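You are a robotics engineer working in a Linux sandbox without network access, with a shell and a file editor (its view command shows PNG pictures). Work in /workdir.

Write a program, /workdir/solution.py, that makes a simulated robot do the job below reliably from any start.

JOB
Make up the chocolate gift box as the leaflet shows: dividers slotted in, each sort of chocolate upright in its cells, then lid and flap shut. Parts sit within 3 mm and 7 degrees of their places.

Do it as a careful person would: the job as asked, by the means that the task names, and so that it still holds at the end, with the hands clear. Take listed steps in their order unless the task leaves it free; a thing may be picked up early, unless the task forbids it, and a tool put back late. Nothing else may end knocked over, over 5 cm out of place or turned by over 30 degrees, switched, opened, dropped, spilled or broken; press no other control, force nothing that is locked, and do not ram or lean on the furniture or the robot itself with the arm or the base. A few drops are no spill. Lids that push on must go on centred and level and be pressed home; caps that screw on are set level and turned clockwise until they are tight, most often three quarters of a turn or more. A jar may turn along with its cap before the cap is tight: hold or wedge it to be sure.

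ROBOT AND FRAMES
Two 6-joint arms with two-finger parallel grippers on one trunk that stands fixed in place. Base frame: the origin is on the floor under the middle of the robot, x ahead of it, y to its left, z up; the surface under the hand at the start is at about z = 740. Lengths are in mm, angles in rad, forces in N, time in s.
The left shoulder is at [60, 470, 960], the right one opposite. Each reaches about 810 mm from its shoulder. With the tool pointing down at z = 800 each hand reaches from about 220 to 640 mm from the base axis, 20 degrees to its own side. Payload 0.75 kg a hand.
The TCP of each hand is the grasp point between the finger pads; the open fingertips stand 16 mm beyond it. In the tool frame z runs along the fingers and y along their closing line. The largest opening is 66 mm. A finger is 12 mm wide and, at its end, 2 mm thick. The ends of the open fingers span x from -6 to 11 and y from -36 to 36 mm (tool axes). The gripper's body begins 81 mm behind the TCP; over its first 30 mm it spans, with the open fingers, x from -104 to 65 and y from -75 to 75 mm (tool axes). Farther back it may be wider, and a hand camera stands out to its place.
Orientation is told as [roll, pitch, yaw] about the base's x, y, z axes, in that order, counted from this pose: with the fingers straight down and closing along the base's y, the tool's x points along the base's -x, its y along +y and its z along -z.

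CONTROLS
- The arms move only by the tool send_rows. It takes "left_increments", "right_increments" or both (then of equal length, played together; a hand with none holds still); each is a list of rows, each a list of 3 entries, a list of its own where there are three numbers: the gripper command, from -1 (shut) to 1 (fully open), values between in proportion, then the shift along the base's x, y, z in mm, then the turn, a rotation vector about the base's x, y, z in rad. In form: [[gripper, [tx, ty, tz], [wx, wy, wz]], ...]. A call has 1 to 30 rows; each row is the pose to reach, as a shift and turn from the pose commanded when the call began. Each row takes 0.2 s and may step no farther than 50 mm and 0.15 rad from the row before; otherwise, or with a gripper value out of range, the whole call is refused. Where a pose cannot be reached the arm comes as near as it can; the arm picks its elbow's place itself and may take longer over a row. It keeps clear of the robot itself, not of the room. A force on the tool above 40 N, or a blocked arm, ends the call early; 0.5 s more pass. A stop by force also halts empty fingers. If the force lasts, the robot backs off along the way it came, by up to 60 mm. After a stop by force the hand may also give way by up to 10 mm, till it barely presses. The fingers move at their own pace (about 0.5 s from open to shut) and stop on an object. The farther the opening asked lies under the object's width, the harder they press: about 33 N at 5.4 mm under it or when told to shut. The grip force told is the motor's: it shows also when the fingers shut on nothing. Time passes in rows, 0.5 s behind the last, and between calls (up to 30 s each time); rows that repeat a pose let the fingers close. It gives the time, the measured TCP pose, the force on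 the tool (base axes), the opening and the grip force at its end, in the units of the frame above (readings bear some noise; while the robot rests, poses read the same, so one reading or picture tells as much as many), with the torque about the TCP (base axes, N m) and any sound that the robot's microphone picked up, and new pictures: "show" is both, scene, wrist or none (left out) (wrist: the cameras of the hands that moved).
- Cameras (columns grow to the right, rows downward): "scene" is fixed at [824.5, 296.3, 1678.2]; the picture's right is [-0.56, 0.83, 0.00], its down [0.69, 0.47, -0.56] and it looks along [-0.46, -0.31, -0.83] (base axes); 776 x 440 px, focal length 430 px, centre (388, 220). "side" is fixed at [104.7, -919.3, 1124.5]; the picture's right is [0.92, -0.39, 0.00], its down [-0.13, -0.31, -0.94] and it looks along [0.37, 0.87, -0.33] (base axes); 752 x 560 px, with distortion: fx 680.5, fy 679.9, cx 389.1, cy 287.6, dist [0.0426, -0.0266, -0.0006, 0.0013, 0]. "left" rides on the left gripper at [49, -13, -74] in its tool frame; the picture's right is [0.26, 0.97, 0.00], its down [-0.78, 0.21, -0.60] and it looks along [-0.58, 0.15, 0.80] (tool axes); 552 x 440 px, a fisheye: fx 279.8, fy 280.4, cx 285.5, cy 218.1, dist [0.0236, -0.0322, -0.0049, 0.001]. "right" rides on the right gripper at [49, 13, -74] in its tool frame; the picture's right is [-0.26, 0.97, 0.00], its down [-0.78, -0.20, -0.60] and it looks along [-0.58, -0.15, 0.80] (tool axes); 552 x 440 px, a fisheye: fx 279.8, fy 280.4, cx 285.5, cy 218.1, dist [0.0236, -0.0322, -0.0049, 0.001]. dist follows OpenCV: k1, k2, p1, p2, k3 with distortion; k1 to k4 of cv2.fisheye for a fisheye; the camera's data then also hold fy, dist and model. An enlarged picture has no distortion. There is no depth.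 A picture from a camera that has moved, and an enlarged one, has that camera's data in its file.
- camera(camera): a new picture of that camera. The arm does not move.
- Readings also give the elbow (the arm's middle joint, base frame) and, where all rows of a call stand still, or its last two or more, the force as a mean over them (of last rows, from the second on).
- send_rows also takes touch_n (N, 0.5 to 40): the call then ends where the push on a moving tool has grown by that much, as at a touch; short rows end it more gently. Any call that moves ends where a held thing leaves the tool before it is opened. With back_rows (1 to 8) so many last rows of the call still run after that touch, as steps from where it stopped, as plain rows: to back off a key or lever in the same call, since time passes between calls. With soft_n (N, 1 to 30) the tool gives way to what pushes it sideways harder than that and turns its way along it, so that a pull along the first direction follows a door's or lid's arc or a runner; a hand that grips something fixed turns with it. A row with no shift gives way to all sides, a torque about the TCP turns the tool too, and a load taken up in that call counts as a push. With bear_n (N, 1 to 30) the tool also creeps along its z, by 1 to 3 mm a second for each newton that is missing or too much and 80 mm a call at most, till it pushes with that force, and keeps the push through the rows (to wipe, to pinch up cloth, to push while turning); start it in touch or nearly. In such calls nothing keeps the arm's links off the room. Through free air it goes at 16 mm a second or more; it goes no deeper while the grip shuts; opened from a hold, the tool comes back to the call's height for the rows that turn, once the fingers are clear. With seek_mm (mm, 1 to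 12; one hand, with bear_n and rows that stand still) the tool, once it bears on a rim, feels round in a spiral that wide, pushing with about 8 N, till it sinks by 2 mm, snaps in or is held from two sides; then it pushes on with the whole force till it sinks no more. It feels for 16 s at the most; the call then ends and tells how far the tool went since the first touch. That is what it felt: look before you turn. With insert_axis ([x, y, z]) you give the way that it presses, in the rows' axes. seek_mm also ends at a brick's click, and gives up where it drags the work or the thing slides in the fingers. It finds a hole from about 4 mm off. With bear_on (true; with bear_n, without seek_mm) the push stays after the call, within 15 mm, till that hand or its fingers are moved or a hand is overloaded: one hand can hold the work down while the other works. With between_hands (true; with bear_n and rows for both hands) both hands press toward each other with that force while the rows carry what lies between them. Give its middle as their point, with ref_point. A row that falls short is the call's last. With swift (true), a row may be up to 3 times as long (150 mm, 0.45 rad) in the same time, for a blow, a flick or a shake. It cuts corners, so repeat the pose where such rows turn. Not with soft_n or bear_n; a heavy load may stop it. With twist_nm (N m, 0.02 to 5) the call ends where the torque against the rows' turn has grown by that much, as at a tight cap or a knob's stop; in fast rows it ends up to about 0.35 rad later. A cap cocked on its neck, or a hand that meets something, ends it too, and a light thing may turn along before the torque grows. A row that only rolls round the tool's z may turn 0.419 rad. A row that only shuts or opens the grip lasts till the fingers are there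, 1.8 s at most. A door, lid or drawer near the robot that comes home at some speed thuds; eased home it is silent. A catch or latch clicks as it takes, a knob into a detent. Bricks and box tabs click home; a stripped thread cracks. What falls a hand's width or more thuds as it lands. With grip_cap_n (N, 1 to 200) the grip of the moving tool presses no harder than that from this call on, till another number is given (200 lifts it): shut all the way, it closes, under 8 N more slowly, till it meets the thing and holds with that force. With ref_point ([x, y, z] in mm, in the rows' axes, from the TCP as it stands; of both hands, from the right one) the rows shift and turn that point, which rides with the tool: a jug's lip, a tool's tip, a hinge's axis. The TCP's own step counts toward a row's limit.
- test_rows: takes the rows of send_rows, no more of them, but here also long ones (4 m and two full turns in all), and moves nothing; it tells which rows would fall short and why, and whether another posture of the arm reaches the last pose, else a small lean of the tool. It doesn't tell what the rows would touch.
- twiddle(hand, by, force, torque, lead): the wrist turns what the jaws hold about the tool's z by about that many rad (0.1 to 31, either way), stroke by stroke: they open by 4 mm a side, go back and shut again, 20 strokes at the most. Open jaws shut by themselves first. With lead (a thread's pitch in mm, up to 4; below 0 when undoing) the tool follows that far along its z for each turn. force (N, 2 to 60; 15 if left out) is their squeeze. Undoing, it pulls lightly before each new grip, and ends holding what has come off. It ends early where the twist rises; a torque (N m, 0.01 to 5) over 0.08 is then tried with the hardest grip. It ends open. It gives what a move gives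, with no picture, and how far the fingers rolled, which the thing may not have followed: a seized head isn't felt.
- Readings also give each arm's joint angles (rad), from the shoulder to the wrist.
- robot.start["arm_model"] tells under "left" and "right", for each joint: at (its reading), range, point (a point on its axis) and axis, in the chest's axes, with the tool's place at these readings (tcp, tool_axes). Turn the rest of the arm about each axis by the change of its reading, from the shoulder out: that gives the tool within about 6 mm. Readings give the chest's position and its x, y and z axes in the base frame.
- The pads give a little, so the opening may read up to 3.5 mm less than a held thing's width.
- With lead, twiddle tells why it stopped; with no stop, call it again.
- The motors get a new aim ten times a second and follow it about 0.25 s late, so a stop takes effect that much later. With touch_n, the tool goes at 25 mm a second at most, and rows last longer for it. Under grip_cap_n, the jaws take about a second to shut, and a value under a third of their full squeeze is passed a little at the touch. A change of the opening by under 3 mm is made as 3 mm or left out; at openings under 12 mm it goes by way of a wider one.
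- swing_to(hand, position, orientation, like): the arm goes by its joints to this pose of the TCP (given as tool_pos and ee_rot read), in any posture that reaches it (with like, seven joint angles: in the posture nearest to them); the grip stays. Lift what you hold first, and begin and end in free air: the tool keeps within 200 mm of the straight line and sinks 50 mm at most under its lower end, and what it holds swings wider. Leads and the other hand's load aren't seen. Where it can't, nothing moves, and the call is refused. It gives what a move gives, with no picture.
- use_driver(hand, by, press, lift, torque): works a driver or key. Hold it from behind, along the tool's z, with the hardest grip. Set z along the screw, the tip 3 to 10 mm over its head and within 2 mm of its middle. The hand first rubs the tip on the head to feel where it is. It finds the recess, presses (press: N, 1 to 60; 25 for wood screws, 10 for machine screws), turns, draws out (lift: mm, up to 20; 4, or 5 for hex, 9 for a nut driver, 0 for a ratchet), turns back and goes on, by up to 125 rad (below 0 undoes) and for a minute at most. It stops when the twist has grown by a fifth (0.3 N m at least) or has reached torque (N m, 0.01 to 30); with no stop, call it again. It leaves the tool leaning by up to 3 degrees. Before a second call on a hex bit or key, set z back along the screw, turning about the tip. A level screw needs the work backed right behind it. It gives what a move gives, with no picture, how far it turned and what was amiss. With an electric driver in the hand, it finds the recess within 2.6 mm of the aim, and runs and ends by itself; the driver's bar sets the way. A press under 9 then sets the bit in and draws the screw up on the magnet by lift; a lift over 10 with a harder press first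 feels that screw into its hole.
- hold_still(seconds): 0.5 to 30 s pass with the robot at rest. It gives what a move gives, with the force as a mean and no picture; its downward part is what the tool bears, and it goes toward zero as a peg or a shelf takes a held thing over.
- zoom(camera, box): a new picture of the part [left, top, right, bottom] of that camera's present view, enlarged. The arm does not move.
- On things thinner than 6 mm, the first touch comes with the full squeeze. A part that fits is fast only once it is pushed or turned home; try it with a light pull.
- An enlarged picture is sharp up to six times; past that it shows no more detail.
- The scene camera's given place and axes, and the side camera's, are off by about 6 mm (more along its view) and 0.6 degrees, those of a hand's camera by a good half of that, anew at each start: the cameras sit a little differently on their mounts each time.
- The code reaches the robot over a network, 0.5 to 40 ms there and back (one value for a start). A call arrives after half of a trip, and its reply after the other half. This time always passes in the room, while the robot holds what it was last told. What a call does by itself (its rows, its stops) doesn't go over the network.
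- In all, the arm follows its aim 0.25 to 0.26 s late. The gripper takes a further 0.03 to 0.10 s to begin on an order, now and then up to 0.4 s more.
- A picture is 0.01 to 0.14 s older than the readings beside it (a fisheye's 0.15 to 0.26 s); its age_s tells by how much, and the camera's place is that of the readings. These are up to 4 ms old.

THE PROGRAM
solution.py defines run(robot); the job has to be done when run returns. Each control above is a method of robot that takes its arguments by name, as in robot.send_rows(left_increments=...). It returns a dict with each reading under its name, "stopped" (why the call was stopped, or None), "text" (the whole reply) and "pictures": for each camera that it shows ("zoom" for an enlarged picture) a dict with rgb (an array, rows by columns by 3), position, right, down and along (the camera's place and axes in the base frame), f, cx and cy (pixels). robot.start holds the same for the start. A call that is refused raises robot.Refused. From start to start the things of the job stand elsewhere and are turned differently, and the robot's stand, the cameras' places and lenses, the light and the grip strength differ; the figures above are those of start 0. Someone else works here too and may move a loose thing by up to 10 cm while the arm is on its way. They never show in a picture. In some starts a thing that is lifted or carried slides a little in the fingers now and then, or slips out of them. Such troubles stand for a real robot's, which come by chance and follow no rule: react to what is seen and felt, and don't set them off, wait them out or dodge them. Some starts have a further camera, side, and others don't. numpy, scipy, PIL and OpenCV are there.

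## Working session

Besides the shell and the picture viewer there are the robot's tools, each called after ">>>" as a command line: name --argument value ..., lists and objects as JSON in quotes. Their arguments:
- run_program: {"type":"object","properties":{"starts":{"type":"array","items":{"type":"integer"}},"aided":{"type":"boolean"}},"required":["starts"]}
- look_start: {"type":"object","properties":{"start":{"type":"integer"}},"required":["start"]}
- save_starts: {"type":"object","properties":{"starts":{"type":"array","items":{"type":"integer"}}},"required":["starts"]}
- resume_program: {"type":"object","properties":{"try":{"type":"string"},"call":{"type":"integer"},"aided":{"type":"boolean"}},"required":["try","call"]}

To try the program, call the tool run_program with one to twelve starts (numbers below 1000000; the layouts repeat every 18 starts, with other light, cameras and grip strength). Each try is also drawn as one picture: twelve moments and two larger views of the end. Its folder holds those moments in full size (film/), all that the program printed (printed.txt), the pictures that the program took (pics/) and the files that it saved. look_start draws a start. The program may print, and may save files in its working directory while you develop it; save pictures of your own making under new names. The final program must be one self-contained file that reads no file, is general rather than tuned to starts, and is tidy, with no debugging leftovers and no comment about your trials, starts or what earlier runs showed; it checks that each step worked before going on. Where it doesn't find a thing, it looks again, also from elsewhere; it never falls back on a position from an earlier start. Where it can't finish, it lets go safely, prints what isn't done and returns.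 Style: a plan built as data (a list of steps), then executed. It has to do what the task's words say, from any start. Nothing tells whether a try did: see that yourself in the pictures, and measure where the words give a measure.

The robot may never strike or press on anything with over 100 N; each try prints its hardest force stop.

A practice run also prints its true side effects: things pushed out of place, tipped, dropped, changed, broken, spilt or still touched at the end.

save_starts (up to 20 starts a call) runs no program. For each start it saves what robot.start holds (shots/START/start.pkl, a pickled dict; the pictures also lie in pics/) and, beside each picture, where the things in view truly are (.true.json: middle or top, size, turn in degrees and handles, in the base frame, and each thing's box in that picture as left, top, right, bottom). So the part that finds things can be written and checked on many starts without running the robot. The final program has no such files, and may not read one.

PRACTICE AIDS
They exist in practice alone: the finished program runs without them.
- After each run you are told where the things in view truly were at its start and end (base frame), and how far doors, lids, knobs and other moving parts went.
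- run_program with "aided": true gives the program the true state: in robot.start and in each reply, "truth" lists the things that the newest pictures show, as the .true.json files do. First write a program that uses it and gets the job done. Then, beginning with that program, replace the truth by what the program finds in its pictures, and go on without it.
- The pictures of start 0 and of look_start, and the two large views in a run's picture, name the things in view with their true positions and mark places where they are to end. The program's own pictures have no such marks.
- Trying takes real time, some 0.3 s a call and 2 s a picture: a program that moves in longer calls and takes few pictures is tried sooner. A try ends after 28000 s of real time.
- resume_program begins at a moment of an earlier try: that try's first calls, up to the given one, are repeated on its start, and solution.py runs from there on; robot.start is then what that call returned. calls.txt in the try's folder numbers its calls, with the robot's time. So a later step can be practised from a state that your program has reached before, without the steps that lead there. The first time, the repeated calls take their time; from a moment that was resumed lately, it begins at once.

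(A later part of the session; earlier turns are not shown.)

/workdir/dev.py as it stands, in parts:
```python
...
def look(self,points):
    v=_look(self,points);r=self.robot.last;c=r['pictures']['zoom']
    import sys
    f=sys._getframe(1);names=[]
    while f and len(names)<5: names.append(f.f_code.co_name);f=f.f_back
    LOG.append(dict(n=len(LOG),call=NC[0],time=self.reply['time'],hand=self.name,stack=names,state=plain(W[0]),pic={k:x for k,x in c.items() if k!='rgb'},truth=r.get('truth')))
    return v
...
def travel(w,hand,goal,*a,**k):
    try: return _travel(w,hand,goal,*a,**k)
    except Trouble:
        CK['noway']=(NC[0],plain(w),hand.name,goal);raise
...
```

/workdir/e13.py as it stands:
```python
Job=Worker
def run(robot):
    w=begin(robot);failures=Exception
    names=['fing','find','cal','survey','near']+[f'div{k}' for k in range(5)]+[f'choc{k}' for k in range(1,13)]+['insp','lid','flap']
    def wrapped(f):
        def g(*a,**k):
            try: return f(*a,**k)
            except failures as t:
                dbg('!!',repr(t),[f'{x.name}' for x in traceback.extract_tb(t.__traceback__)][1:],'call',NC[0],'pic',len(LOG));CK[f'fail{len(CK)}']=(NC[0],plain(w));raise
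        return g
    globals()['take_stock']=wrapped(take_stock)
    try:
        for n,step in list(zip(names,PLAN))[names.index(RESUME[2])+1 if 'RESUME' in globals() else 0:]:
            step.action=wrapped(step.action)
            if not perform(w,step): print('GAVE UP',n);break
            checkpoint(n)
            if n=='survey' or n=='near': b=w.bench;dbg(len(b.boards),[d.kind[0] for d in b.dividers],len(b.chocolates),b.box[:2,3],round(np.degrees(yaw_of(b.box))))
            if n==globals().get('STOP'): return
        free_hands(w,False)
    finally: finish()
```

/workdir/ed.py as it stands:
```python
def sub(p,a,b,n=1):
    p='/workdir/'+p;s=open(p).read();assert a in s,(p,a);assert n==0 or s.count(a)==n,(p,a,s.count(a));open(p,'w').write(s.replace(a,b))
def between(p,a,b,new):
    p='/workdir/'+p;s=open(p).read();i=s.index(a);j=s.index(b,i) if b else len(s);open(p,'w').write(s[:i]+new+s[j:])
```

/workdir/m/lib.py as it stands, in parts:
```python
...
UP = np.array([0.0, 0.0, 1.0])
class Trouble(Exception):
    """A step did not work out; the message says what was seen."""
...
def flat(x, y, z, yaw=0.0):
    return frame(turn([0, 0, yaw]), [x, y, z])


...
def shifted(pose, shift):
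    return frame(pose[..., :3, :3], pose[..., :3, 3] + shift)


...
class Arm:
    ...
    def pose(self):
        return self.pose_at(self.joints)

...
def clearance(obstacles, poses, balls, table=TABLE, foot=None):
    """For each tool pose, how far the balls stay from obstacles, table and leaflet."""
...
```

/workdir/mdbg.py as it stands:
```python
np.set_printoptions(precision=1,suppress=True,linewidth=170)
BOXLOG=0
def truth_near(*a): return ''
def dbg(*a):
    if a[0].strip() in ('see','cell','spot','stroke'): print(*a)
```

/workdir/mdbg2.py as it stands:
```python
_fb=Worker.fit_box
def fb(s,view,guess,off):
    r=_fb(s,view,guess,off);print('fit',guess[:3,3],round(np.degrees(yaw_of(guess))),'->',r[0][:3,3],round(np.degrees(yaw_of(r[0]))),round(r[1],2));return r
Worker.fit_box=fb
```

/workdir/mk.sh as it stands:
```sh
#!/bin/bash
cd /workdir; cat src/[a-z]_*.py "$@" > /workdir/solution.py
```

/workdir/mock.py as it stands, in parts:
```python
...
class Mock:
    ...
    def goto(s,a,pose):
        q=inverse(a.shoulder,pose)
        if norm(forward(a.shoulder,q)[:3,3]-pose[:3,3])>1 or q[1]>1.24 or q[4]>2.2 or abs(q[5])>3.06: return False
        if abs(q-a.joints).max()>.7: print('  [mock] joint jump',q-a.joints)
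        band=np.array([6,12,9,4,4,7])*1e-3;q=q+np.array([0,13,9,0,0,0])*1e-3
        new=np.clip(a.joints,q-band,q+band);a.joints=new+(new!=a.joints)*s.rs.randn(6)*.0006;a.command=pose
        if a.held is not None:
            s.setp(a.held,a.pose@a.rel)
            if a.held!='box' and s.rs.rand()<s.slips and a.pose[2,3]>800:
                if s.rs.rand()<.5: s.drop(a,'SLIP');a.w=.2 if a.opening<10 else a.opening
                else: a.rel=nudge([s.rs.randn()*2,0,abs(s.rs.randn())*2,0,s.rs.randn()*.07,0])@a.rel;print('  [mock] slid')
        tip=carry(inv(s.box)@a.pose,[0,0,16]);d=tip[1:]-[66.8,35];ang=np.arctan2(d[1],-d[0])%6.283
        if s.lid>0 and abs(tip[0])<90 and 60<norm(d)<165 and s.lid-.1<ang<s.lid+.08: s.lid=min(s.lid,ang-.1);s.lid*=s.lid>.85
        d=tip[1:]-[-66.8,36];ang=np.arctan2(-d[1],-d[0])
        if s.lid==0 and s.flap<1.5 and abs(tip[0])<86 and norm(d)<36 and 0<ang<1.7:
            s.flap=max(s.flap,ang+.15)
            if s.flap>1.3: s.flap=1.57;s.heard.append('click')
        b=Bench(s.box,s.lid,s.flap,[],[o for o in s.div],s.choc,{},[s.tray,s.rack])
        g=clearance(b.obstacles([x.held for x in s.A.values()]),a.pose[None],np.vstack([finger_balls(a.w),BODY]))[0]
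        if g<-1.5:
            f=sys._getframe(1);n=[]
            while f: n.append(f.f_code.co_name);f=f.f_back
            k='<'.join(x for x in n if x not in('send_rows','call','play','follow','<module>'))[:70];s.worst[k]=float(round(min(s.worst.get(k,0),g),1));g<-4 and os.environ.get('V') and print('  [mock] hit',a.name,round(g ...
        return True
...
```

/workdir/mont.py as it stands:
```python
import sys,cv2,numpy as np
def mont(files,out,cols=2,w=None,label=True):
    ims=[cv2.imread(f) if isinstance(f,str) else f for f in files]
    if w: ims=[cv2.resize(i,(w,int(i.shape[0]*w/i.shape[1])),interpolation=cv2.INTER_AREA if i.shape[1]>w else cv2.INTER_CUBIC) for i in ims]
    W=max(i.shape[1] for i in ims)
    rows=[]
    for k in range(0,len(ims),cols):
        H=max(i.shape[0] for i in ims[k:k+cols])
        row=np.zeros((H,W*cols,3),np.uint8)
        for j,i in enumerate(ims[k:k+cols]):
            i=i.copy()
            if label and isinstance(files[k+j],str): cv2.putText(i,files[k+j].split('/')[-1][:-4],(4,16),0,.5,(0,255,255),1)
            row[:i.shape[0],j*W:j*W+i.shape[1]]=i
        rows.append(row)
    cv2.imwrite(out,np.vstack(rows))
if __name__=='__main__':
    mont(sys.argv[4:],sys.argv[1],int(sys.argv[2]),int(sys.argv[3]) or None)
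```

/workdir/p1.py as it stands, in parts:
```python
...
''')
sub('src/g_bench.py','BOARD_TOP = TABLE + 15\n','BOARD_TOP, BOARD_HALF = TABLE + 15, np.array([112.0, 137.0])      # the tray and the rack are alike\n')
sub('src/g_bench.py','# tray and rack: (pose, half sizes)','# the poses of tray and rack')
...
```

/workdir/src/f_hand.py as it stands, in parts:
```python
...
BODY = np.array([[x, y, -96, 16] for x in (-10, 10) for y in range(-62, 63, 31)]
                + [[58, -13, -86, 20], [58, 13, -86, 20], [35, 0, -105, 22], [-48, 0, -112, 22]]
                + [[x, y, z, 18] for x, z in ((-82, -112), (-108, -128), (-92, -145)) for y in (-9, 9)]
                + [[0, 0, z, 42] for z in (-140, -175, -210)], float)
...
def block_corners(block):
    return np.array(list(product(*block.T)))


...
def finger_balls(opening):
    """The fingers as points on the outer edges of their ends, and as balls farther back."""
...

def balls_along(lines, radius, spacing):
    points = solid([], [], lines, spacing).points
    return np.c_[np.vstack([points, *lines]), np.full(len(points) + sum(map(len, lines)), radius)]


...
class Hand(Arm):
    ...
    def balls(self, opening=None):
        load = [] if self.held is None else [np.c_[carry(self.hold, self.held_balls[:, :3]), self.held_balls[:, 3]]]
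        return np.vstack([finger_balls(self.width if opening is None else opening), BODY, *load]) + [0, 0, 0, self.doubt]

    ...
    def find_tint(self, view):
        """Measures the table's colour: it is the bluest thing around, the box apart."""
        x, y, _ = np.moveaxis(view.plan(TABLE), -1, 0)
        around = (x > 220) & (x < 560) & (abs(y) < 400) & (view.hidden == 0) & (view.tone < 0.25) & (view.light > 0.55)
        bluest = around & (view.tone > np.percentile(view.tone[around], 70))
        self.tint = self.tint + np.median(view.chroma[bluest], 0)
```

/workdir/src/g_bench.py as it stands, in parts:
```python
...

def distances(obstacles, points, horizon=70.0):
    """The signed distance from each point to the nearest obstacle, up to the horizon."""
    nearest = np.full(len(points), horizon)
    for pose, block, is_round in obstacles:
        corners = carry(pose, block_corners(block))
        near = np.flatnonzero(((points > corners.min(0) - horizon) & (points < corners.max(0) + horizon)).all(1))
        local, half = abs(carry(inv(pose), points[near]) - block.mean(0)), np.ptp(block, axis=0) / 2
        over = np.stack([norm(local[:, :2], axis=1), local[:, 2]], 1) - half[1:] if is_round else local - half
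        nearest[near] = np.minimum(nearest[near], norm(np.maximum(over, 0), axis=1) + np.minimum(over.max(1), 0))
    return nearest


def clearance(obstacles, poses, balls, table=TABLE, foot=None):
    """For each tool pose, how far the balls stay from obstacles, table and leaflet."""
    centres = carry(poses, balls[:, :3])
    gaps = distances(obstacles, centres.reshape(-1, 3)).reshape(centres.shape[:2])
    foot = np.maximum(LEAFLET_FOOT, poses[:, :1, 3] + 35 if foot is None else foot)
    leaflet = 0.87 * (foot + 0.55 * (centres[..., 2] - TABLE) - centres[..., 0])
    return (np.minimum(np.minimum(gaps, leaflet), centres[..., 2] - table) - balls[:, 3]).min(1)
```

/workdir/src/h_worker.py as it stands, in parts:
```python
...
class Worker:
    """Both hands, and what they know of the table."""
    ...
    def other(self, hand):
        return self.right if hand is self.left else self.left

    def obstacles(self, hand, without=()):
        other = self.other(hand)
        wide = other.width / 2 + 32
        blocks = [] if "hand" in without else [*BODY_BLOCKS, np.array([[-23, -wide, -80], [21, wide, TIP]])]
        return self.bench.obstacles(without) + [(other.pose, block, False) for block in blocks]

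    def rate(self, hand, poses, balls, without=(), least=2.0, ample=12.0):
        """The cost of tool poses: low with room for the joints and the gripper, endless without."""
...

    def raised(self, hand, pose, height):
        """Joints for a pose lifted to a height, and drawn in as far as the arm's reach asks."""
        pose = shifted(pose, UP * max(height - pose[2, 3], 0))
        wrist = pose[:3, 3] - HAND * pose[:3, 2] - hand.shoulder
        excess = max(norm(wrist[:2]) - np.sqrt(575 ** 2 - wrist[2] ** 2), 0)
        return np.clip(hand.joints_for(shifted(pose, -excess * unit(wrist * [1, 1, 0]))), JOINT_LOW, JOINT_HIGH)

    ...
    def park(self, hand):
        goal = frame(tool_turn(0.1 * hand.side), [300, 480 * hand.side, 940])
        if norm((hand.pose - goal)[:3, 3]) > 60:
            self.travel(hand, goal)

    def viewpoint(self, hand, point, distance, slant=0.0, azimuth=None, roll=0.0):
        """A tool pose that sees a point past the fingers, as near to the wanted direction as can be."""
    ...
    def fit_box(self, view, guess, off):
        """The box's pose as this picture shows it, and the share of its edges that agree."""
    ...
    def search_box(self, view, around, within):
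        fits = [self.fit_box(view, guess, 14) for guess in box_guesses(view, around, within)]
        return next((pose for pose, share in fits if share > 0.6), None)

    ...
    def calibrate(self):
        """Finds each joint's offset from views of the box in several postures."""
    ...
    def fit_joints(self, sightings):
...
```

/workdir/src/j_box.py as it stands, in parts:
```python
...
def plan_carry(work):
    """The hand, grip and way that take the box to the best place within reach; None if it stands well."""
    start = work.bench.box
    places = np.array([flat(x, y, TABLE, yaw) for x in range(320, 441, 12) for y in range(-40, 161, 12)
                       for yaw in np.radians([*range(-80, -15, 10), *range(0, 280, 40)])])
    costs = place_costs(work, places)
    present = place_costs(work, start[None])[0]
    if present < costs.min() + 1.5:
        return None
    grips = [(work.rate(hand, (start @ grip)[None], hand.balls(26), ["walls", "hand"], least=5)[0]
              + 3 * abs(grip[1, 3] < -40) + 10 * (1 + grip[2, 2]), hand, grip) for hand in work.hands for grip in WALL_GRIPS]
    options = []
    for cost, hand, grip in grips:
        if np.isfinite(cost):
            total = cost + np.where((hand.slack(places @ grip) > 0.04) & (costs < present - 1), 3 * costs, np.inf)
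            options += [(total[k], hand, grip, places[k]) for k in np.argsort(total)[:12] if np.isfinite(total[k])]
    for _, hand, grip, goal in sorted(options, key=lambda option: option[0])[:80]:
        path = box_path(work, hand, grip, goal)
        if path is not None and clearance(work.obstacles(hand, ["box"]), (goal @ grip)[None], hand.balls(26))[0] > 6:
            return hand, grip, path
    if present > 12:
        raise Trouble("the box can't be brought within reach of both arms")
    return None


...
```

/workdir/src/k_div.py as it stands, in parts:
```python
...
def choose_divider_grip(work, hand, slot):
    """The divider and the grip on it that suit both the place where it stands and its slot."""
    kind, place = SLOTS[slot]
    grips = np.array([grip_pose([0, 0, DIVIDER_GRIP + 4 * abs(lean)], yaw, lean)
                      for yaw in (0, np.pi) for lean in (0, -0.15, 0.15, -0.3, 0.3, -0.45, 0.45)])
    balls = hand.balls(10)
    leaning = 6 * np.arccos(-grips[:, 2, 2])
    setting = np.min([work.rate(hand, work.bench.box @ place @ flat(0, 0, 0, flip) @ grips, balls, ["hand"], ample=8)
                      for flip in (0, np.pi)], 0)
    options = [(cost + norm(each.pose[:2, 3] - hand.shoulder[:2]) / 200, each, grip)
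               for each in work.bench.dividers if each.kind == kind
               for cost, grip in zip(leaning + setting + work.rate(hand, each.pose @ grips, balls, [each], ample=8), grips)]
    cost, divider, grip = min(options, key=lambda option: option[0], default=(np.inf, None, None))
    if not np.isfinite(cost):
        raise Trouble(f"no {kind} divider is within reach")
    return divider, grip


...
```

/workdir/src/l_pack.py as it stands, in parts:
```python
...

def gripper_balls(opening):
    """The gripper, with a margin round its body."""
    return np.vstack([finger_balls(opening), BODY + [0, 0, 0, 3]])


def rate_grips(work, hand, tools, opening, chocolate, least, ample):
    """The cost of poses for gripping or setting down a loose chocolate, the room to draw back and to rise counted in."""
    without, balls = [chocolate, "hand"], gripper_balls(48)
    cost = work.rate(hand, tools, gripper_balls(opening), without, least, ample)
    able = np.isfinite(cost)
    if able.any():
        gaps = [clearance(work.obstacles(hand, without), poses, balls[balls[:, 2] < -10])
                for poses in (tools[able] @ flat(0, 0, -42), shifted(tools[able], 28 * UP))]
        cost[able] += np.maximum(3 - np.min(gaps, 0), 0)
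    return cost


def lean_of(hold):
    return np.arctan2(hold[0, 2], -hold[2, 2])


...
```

```bash
cd /workdir && python3 - <<'EOF'
from ed import *
sub('src/g_bench.py','def distances(obstacles, points, horizon=70.0):','def distances(obstacles, points, horizon):')
sub('src/g_bench.py','centres.reshape(-1, 3)).reshape','centres.reshape(-1, 3), max(70.0, 28 + balls[:, 3].max())).reshape')
EOF
grep -n 'distances(' src/*.py | cut -c1-120
./mk.sh mdbg.py; (V=1 Y=175 timeout 570 python3 mock.py 9,11,12 > /tmp/a.txt 2>&1 & V=1 Y=140 timeout 570 python3 mock.py 10,13,14 > /tmp/b.txt 2>&1; wait); cat /tmp/a.txt /tmp/b.txt | grep -v '   see\|   cell\|   spot\|   stroke' | cut -c1-200 | uniq | head -40
```

```text
src/g_bench.py:90:def distances(obstacles, points, horizon):
src/g_bench.py:105:    gaps = distances(obstacles, centres.reshape(-1, 3), max(70.0, 28 + balls[:, 3].max())).reshape(ce
src/l_pack.py:68:    room = np.min([distances(standing, spots + height * UP, 90.0) - spread for height, spread in ((15, 
src/l_pack.py:69:                  + [30 + distances(bench.obstacles([chocolate]), spots + 14 * UP, 90.0) + 60 * (spots[
--- seed 9 box [405. 185.] -150
  [mock] hit left -7.9 [326. 186. 805.] move<set_in_cell<pack_chocolat
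  [mock] hit left -14.0 [325. 186. 797.] move<set_in_cell<pack_chocolat
  [mock] hit left -16.3 [325. 186. 791.] move<set_in_cell<pack_chocolat
  [mock] hit left -18.0 [326. 186. 785.] move<set_in_cell<pack_chocolat
  [mock] hit left -18.2 [326. 186. 784.] move<set_in_cell<pack_chocolat
  [mock] hit left -18.3 [326. 186. 784.] move<set_in_cell<pack_chocolat
  [mock] hit left -19.2 [325. 186. 781.] move<settle<set_in_cell<pack_c
  [mock] hit left -18.8 [325. 187. 781.] move<settle<set_in_cell<pack_c
  [mock] hit left -18.8 [325. 186. 781.] move<settle<set_in_cell<pack_c
  [mock] hit left -18.8 [325. 187. 781.] move<settle<set_in_cell<pack_c
  [mock] hit left -18.8 [325. 187. 781.] grip<release_in_cell<set_in_ce
  [mock] hit left -18.8 [325. 187. 781.] move<release_in_cell<set_in_ce
  [mock] hit left -17.6 [326. 186. 787.] move<release_in_cell<set_in_ce
  [mock] hit left -16.0 [326. 187. 793.] move<release_in_cell<set_in_ce
  [mock] hit left -14.0 [325. 187. 798.] move<release_in_cell<set_in_ce
  [mock] hit left -13.7 [326. 186. 798.] move<release_in_cell<set_in_ce
  [mock] hit left -13.8 [326. 186. 798.] move<release_in_cell<set_in_ce
  [mock] hit left -13.3 [326. 186. 799.] move<release_in_cell<set_in_ce
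  [mock] hit left -4.7 [326. 186. 808.] move<release_in_cell<set_in_ce
The box is made up and shut.
[mock] t 1125 calls 573 box [330. 140.] -20 seated 5 chocs 12 1.1 lid 0.0 1.57 hits {'move<settle<set_in_cell<pack_chocolate<perform<run': -19.2, 'move<set_in_cell<pack_chocolate<perform<run': -18.3, 
real 124
--- seed 11 box [438. 185.] 159
calibrate the arms: the views of the box don't agree
Not done: calibrate the arms, survey the table, draw the box near, slot in divider 1 (long), slot in divider 2 (long), slot in divider 3 (short), slot in divider 4 (short), slot in divider 5 (short), 
[mock] t 179 calls 73 box [438. 185.] 159 seated 0 chocs 0 0 lid 2.09 0 hits {}
real 7
--- seed 12 box [375. 185.] 164
pack chocolate 10: no grip on the foil chocolate can be found
pack chocolate 12: no grip on the foil chocolate can be found
Not done: pack chocolate 12, inspect the box, shut the lid, shut the flap
[mock] t 1625 calls 791 box [375. 185.] 164 seated 5 chocs 11 1.7 lid 2.09 0 hits {}
real 347
--- seed 10 box [476. 150.] -119
  [mock] released foil from 8.6 
The box is made up and shut.
[mock] t 1081 calls 542 box [330. 150.] -20 seated 5 chocs 12 0.9 lid 0.0 1.57 hits {}
real 113
--- seed 13 box [479. 150.] 51
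```

```bash
cd /workdir; sed -i 's/for y in range(-40, 161, 12)/for y in range(-40, 221, 12)/' src/j_box.py; python3 mont.py v/a.png 2 776 shots/2/pics/*scene.png shots/16/pics/*scene.png shots/9/pics/*scene.png shots/15/pics/*scene.png; grep -B6 -m1 'hit left -7.9' /tmp/a.txt | cut -c1-160; tail -8 /tmp/b.txt | cut -c1-200
```

```text
   cell [ 0.1 -0.1  3.3 -0.   0.  -0. ] 26.2 yaw -45
   see nut [478.4 -49.6 767. ] [ 0. -0.  1.] -1.1197970850240608 3.9 ('left', np.float64(-30.0), 44, np.False_)
   cell [-0.2  0.   6.5 -0.  -0.  -0. ] 26.2 yaw 45
   see star [ 477.4 -108.2  767.7] [ 0. -0.  1.] 0.6169267408089354 7.1 ('right', np.float64(0.0), 44, np.False_)
   spot right [360. -20. 755.] [-0.  0.  1.]
   see star [359.2 -19.2 767.6] [ 0. -0.  1.] -0.539938131044778 1.9 ('left', np.float64(-7.0), 44, np.False_)
  [mock] hit left -7.9 [326. 186. 805.] move<set_in_cell<pack_chocolat
   spot right [ 400. -260.  755.] [-0.  0.  1.]
   see nut [ 400.5 -260.3  767.1] [0. 0. 1.] 0.5324506169712322 2.4 ('right', np.float64(0.0), 44, np.False_)
   cell [ 0.2 -0.3  3.9 -0.  -0.  -0. ] 26.2 yaw 45
   stroke left 1.0 [-0.  -0.8 -0.6] [-0.  -0.6  0.8] [-68.  158.1 124.1]
   stroke right 0.7 [ 0.   0.4 -0.9] [-0.  -0.9 -0.4] [  0.  -89.6  67.6]
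The box is made up and shut.
[mock] t 1068 calls 561 box [332.  91.] -20 seated 5 chocs 12 1.4 lid 0.0 1.57 hits {}
real 160
```

View /workdir/v/a.png

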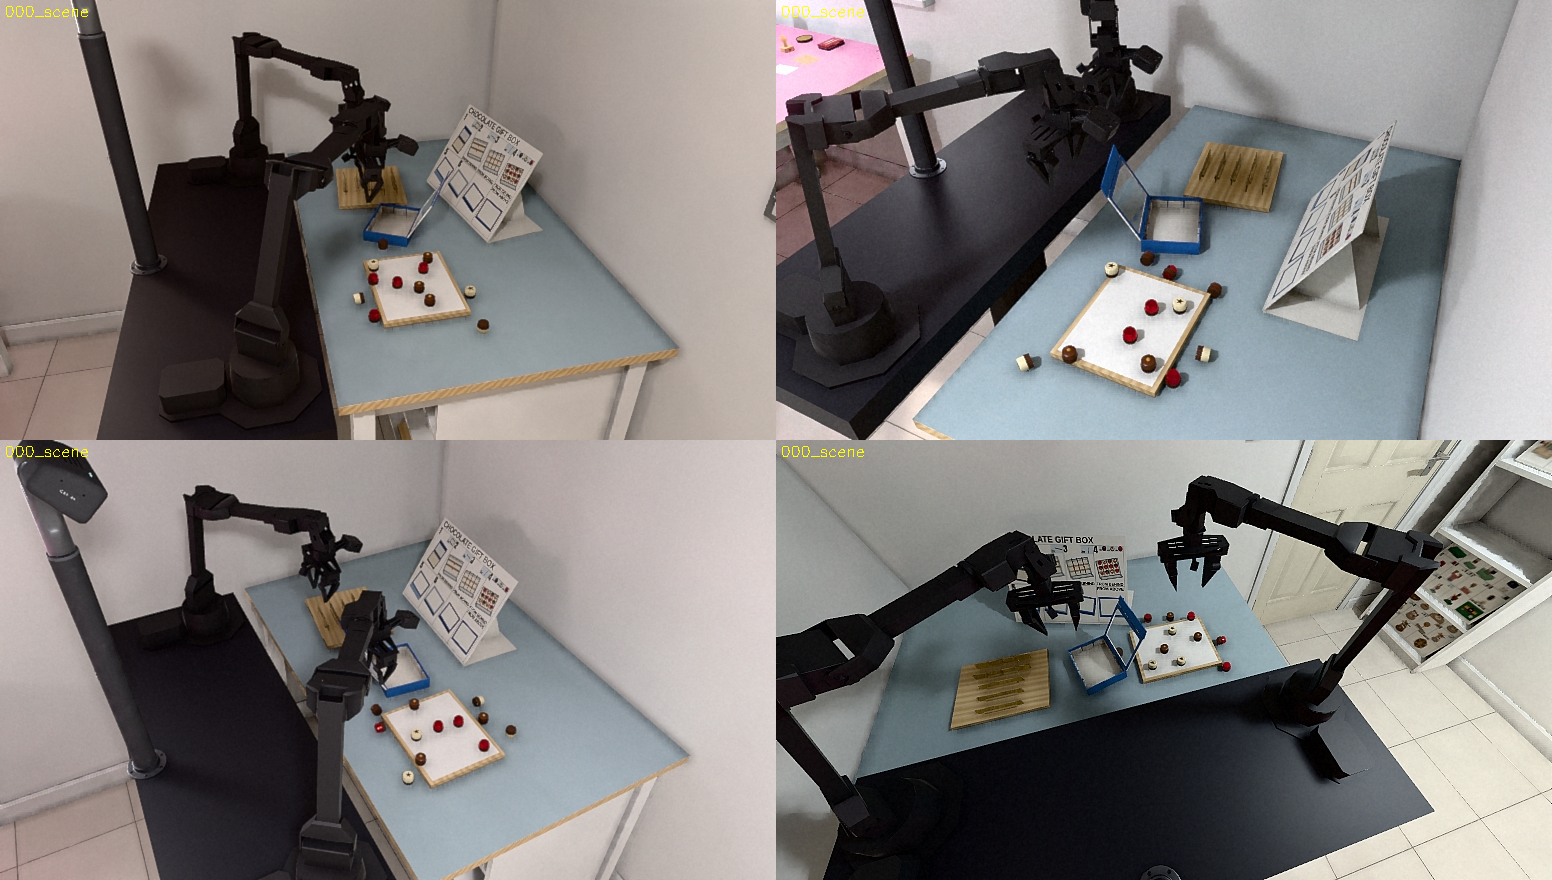

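```bash
cd /workdir && python3 - <<'EOF'
s=open('mock.py').read()
s=s.replace("a.pose[:3,3].round(),k[:30])","a.pose[:3,3].round(),k[:30],round(s.lid,2),[(o[0][:3,3].round(),o[1][1]) for o in b.obstacles([x.held for x in s.A.values()]) if clearance([o],a.pose[None],np.vstack([finger_balls(a.w),BODY]))[0]<-4][:2])")
open('mock.py','w').write(s)
EOF
./mk.sh mdbg.py; (V=1 Y=175 timeout 400 python3 mock.py 9 > /tmp/a.txt 2>&1 &  ./mk.sh mdbg.py; sleep 3; ./mk.sh mdbg.py mdbg2.py; V=1 Y=175 timeout 40 python3 mock.py 11,11 > /tmp/b.txt 2>&1; wait); grep -v '   see\|   cell\|   spot\|   stroke' /tmp/a.txt | cut -c1-220 | head -8; head -16 /tmp/b.txt | cut -c1-150
```

```text
--- seed 9 box [405. 185.] -150
  [mock] hit left -7.9 [326. 186. 805.] move<set_in_cell<pack_chocolat 1.9 [(array([369., 245., 900.]), array([86. ,  0. ,  2.5]))]
  [mock] hit left -14.0 [325. 186. 797.] move<set_in_cell<pack_chocolat 1.9 [(array([369., 245., 900.]), array([86. ,  0. ,  2.5]))]
  [mock] hit left -16.3 [325. 186. 791.] move<set_in_cell<pack_chocolat 1.9 [(array([361., 223., 838.]), array([87. , 66.7,  4. ])), (array([369., 245., 900.]), array([86. ,  0. ,  2.5]))]
  [mock] hit left -18.0 [326. 186. 785.] move<set_in_cell<pack_chocolat 1.9 [(array([361., 223., 838.]), array([87. , 66.7,  4. ])), (array([369., 245., 900.]), array([86. ,  0. ,  2.5]))]
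  [mock] hit left -18.2 [326. 186. 784.] move<set_in_cell<pack_chocolat 1.9 [(array([361., 223., 838.]), array([87. , 66.7,  4. ])), (array([369., 245., 900.]), array([86. ,  0. ,  2.5]))]
  [mock] hit left -18.2 [326. 186. 784.] move<set_in_cell<pack_chocolat 1.9 [(array([361., 223., 838.]), array([87. , 66.7,  4. ])), (array([369., 245., 900.]), array([86. ,  0. ,  2.5]))]
  [mock] hit left -18.3 [326. 186. 784.] move<set_in_cell<pack_chocolat 1.9 [(array([361., 223., 838.]), array([87. , 66.7,  4. ])), (array([369., 245., 900.]), array([86. ,  0. ,  2.5]))]
--- seed 11 box [438. 185.] 159
fit [409. 168. 740.] 156 -> [406.4 172.7 729.5] 156 1.0
fit [400. 168. 740.] -24 -> [406.4 172.7 729.5] -24 0.84
fit [526.  24. 740.] 102 -> [537.4  24.2 728.6] 102 0.19
fit [406.4 172.7 740. ] 156 -> [407.  171.3 728.8] 157 1.0
fit [425.8 169.9 740. ] 156 -> [425.6 170.8 739.7] 156 1.0
fit [427.3 170.6 740. ] 156 -> [427.2 169.9 740.3] 156 1.0
fit [426.6 170.6 740. ] 156 -> [426.9 170.5 740. ] 156 1.0
fit [426.8 170.7 740. ] 156 -> [430.3 183.4 728.4] 157 0.92
fit [426.3 167.5 740. ] 157 -> [420.1 172.6 737.9] 159 1.0
fit [433.8 177.1 740. ] 158 -> [434.  177.6 736.1] 159 0.98
fit [435.9 180.3 740. ] 159 -> [439.  180.7 741.2] 158 1.0
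calibrate the arms: the views of the box don't agree
fit [437.  182.1 740. ] 159 -> [437.2 181.9 740. ] 159 1.0
fit [426.1 170.  740. ] 156 -> [426.1 171.1 740.1] 156 1.0
fit [427.5 170.2 740. ] 156 -> [427.4 169.9 740.2] 156 1.0
```

```bash
cd /workdir && cat > mdbg3.py <<'EOF'
_fj=Worker.fit_joints
def fj(s,S):
    r=_fj(s,S)
    if len(S)>=8: print(r,[(h.bias*1e3,MOCK.A[h.name].bias*1e3,h.lens[:3,3]-MOCK.A[h.name].lens[:3,3]) for h in s.hands],[x[1] for x in S[4:]])
    return r
Worker.fit_joints=fj
EOF
./mk.sh mdbg.py mdbg3.py; V=1 Y=175 timeout 40 python3 mock.py 11,11 2>&1 | head -12 | cut -c1-700
```

```text
--- seed 11 box [438. 185.] 159
[[0.2 0.  0.  0.4 0.3 0.1]
 [0.5 0.4 0.2 0.2 0.5 0.1]
 [0.1 0.4 0.2 0.5 0.2 0.5]
 [0.2 0.1 0.1 0.4 0.3 0.1]
 [0.3 1.8 0.  6.5 0.2 0.1]
 [0.8 0.7 0.1 0.7 0.4 0.6]
 [0.3 0.3 1.1 1.  0.4 0.4]
 [1.  0.7 0.2 0.4 0.1 0.2]] [(array([ 31.6, -13.7, -10. ,  31.3, -20.9, -11.4]), array([ 38.8, -14.9,  -9.5,  28.1, -19.4,  -7.8]), array([ 0.2,  0.4, -0.1])), (array([ 11. , -11.2, -18.3, -36.5,  23.4, -24.8]), array([ 10.7, -12.3, -12.8, -34.3,  12.4, -32.8]), array([-0.1, -0.2, -0.3]))] [array([ 1. ,  0.6,  1. ,  0. ,  1. , -0. ]), array([0.8, 0.7, 0.9, 0.4, 1.1, 2.3]), array([ 1. ,  0.2,  1.7,  0.1,  0.5, -0.1]), array([ 1.2,  0.7,  0.9, -0.2,  1.1, -2.7])]
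calibrate the arms: the views of the box don't agree
[[0.2 0.1 0.  0.4 0.2 0.2]
 [0.5 0.5 0.1 0.2 0.3 0.1]
```

```bash
cd /workdir && python3 - <<'EOF'
from ed import *
between('src/h_worker.py','    def calibrate(self):','    def fit_joints','''    def calibrate(self):
        """Finds each joint's offset from views of the box in several postures; one view may be a misfit.

        The left arm looks first and last, so that it shows if the box has moved meanwhile.
        """
        postures, sightings = [(0.3, 0, 300), (0.1, 1.5, 240), (0.8, 0, 280), (0.2, -1.5, 240)], []
        self.left.doubt = self.right.doubt = 20.0
        for hand, (slant, roll, distance) in [*product([self.left], postures[:2]), *product([self.right], postures),
                                              *product([self.left], postures[2:])]:
            self.park(self.other(hand))
            self.travel(hand, self.viewpoint(hand, self.bench.box[:3, 3], distance, slant, roll=roll))
            view = self.look(hand, self.bench.box[:3, 3] + block_corners(np.outer([-1, 1], [150, 150, 0])))
            if roll == 0 and slant < 0.5:
                hand.find_tint(view)
            box, share = self.fit_box(view, self.bench.box, 14)
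            box = box if share > 0.6 else self.search_box(view, self.bench.box[:3, 3], 110)
            if box is not None:
                sightings.append((hand, hand.joints, inv(hand.pose) @ box))
                misses = self.fit_joints(sightings)
        if len(sightings) > 6 and misses.max() > 3.5:
            del sightings[misses.max(1).argmax()]
        if len(sightings) < 6 or self.fit_joints(sightings).max() > 6:
            raise Trouble("the views of the box don't agree")
        self.left.doubt = self.right.doubt = 0.0

''')
EOF
./mk.sh mdbg.py; (V=1 Y=175 timeout 570 python3 mock.py 11,12 > /tmp/a.txt 2>&1 & V=1 timeout 570 python3 mock.py 15,16,17 0.001 > /tmp/b.txt 2>&1; wait); cat /tmp/a.txt /tmp/b.txt | grep -v '   see\|   cell\|   spot\|   stroke' | cut -c1-200 | uniq | head -40; echo "" > r.py; ./mk.sh dev.py e13.py r.py
```

```text
--- seed 11 box [438. 185.] 159
  [mock] released foil from 8.6 
The box is made up and shut.
[mock] t 1018 calls 517 box [333. 140.] -20 seated 5 chocs 12 1.4 lid 0.0 1.57 hits {}
real 105
--- seed 12 box [375. 185.] 164
The box is made up and shut.
[mock] t 1217 calls 590 box [330. 213.] -19 seated 5 chocs 12 1.2 lid 0.0 1.57 hits {}
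real 126
--- seed 15 box [413. 125.] -140
  [mock] slid
  [mock] released nut from 31.9 SLIP
  [mock] hit right -10.2 [ 406. -253.  783.] move<settle<set_on_spot<pack_c 2.09 [(array([ 399., -260.,  755.]), array([13.5, 13.5, 24. ]))]
  [mock] hit right -10.4 [ 406. -253.  783.] move<settle<set_on_spot<pack_c 2.09 [(array([ 399., -260.,  755.]), array([13.5, 13.5, 24. ]))]
  [mock] hit right -10.2 [ 406. -253.  784.] move<settle<set_on_spot<pack_c 2.09 [(array([ 399., -260.,  755.]), array([13.5, 13.5, 24. ]))]
  [mock] hit right -10.2 [ 406. -253.  784.] grip<set_on_spot<pack_chocolat 2.09 [(array([ 399., -260.,  755.]), array([13.5, 13.5, 24. ]))]
  [mock] hit right -4.7 [ 406. -253.  784.] grip<set_on_spot<pack_chocolat 2.09 [(array([ 399., -260.,  755.]), array([13.5, 13.5, 24. ]))]
  [mock] hit right -4.7 [ 406. -253.  784.] move<set_on_spot<pack_chocolat 2.09 [(array([ 399., -260.,  755.]), array([13.5, 13.5, 24. ]))]
The box is made up and shut.
[mock] t 1059 calls 549 box [331. 116.] -30 seated 5 chocs 12 1.3 lid 0.0 1.57 hits {'move<settle<set_on_spot<pack_chocolate<perform<run': -10.4, 'grip<set_on_spot<pack_chocolate<perform<run': -10.2, 
real 111
--- seed 16 box [393.  18.] -155
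The box is made up and shut.
[mock] t 1039 calls 538 box [345.  19.] -30 seated 5 chocs 12 1.3 lid 0.0 1.57 hits {'move<shut_flap<perform<run': -2.2}
real 126
--- seed 17 box [451.  24.] -166
  [mock] hit left -6.7 [346. 309. 837.] move<pick_divider<seat_divider 2.09 [(array([435., 184., 890.]), array([86. ,  0. ,  2.5]))]
  [mock] hit left -8.8 [355. 310. 832.] move<pick_divider<seat_divider 2.09 [(array([435., 184., 890.]), array([86. ,  0. ,  2.5]))]
  [mock] hit left -7.8 [375. 311. 823.] move<pick_divider<seat_divider 2.09 [(array([435., 184., 890.]), array([86. ,  0. ,  2.5]))]
  [mock] hit left -5.0 [378. 311. 841.] move<pick_divider<seat_divider 2.09 [(array([435., 184., 890.]), array([86. ,  0. ,  2.5]))]
  [mock] hit left -4.6 [388. 312. 837.] move<pick_divider<seat_divider 2.09 [(array([435., 184., 890.]), array([86. ,  0. ,  2.5]))]
  [mock] slid
The box is made up and shut.
[mock] t 1114 calls 559 box [368.  68.] -30 seated 5 chocs 12 1.4 lid 0.0 1.57 hits {'move<pick_divider<seat_divider<perform<run': -8.8, 'travel<insert_divider<seat_divider<perform<run': -1.6, 'move<s
real 134
```

```bash
cd /workdir && python3 - <<'EOF'
from ed import *
between('src/l_pack.py','def gripper_balls(opening):','def lean_of','')
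sub('src/f_hand.py','def balls_along(','''def gripper_balls(opening):
    """The gripper, with a margin round its body."""
    return np.vstack([finger_balls(opening), BODY + [0, 0, 0, 3]])


def balls_along(''')
sub('src/h_worker.py','    def raised(self','''    def rate_grips(self, hand, tools, opening, thing, least, ample):
        """The cost of poses for gripping or setting down a thing, the room to draw back and to rise counted in."""
        without, balls = [thing, "hand"], gripper_balls(opening + 10)
        cost = self.rate(hand, tools, gripper_balls(opening), without, least, ample)
        able = np.isfinite(cost)
        if able.any():
            gaps = [clearance(self.obstacles(hand, without), poses, balls[balls[:, 2] < -10])
                    for poses in (tools[able] @ flat(0, 0, -42), shifted(tools[able], 30 * UP))]
            cost[able] += np.maximum(3 - np.min(gaps, 0), 0)
        return cost

    def raised(self''')
sub('src/l_pack.py','rate_grips(work, hand,','work.rate_grips(hand,',0)
sub('src/k_div.py','work.rate(hand, each.pose @ grips, balls, [each], ample=8), grips)]','work.rate_grips(hand, each.pose @ grips, 26, each, 2, 8), grips)]')
EOF
./mk.sh mdbg.py; (V=1 timeout 570 python3 mock.py 18 > /tmp/a.txt 2>&1 & V=1 timeout 570 python3 mock.py 17 > /tmp/b.txt 2>&1; wait); cat /tmp/a.txt /tmp/b.txt | grep -v '   see\|   cell\|   spot\|   stroke' | cut -c1-200 | uniq | head -20; echo "" > r.py; ./mk.sh dev.py e13.py r.py
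```

```text
--- seed 18 box [508.  78.] -87
The box is made up and shut.
[mock] t 1020 calls 519 box [329. 101.] -20 seated 5 chocs 12 1.6 lid 0.0 1.57 hits {}
real 130
--- seed 17 box [451.  24.] -166
  [mock] hit left -5.0 [378. 311. 841.] move<pick_divider<seat_divider 2.09 [(array([435., 184., 890.]), array([86. ,  0. ,  2.5]))]
  [mock] hit left -5.0 [387. 311. 837.] move<pick_divider<seat_divider 2.09 [(array([435., 184., 890.]), array([86. ,  0. ,  2.5]))]
The box is made up and shut.
[mock] t 1123 calls 562 box [368.  68.] -30 seated 5 chocs 12 1.5 lid 0.0 1.57 hits {'move<pick_divider<seat_divider<perform<run': -5.0, 'move<shut_flap<perform<run': -2.3}
real 138
```

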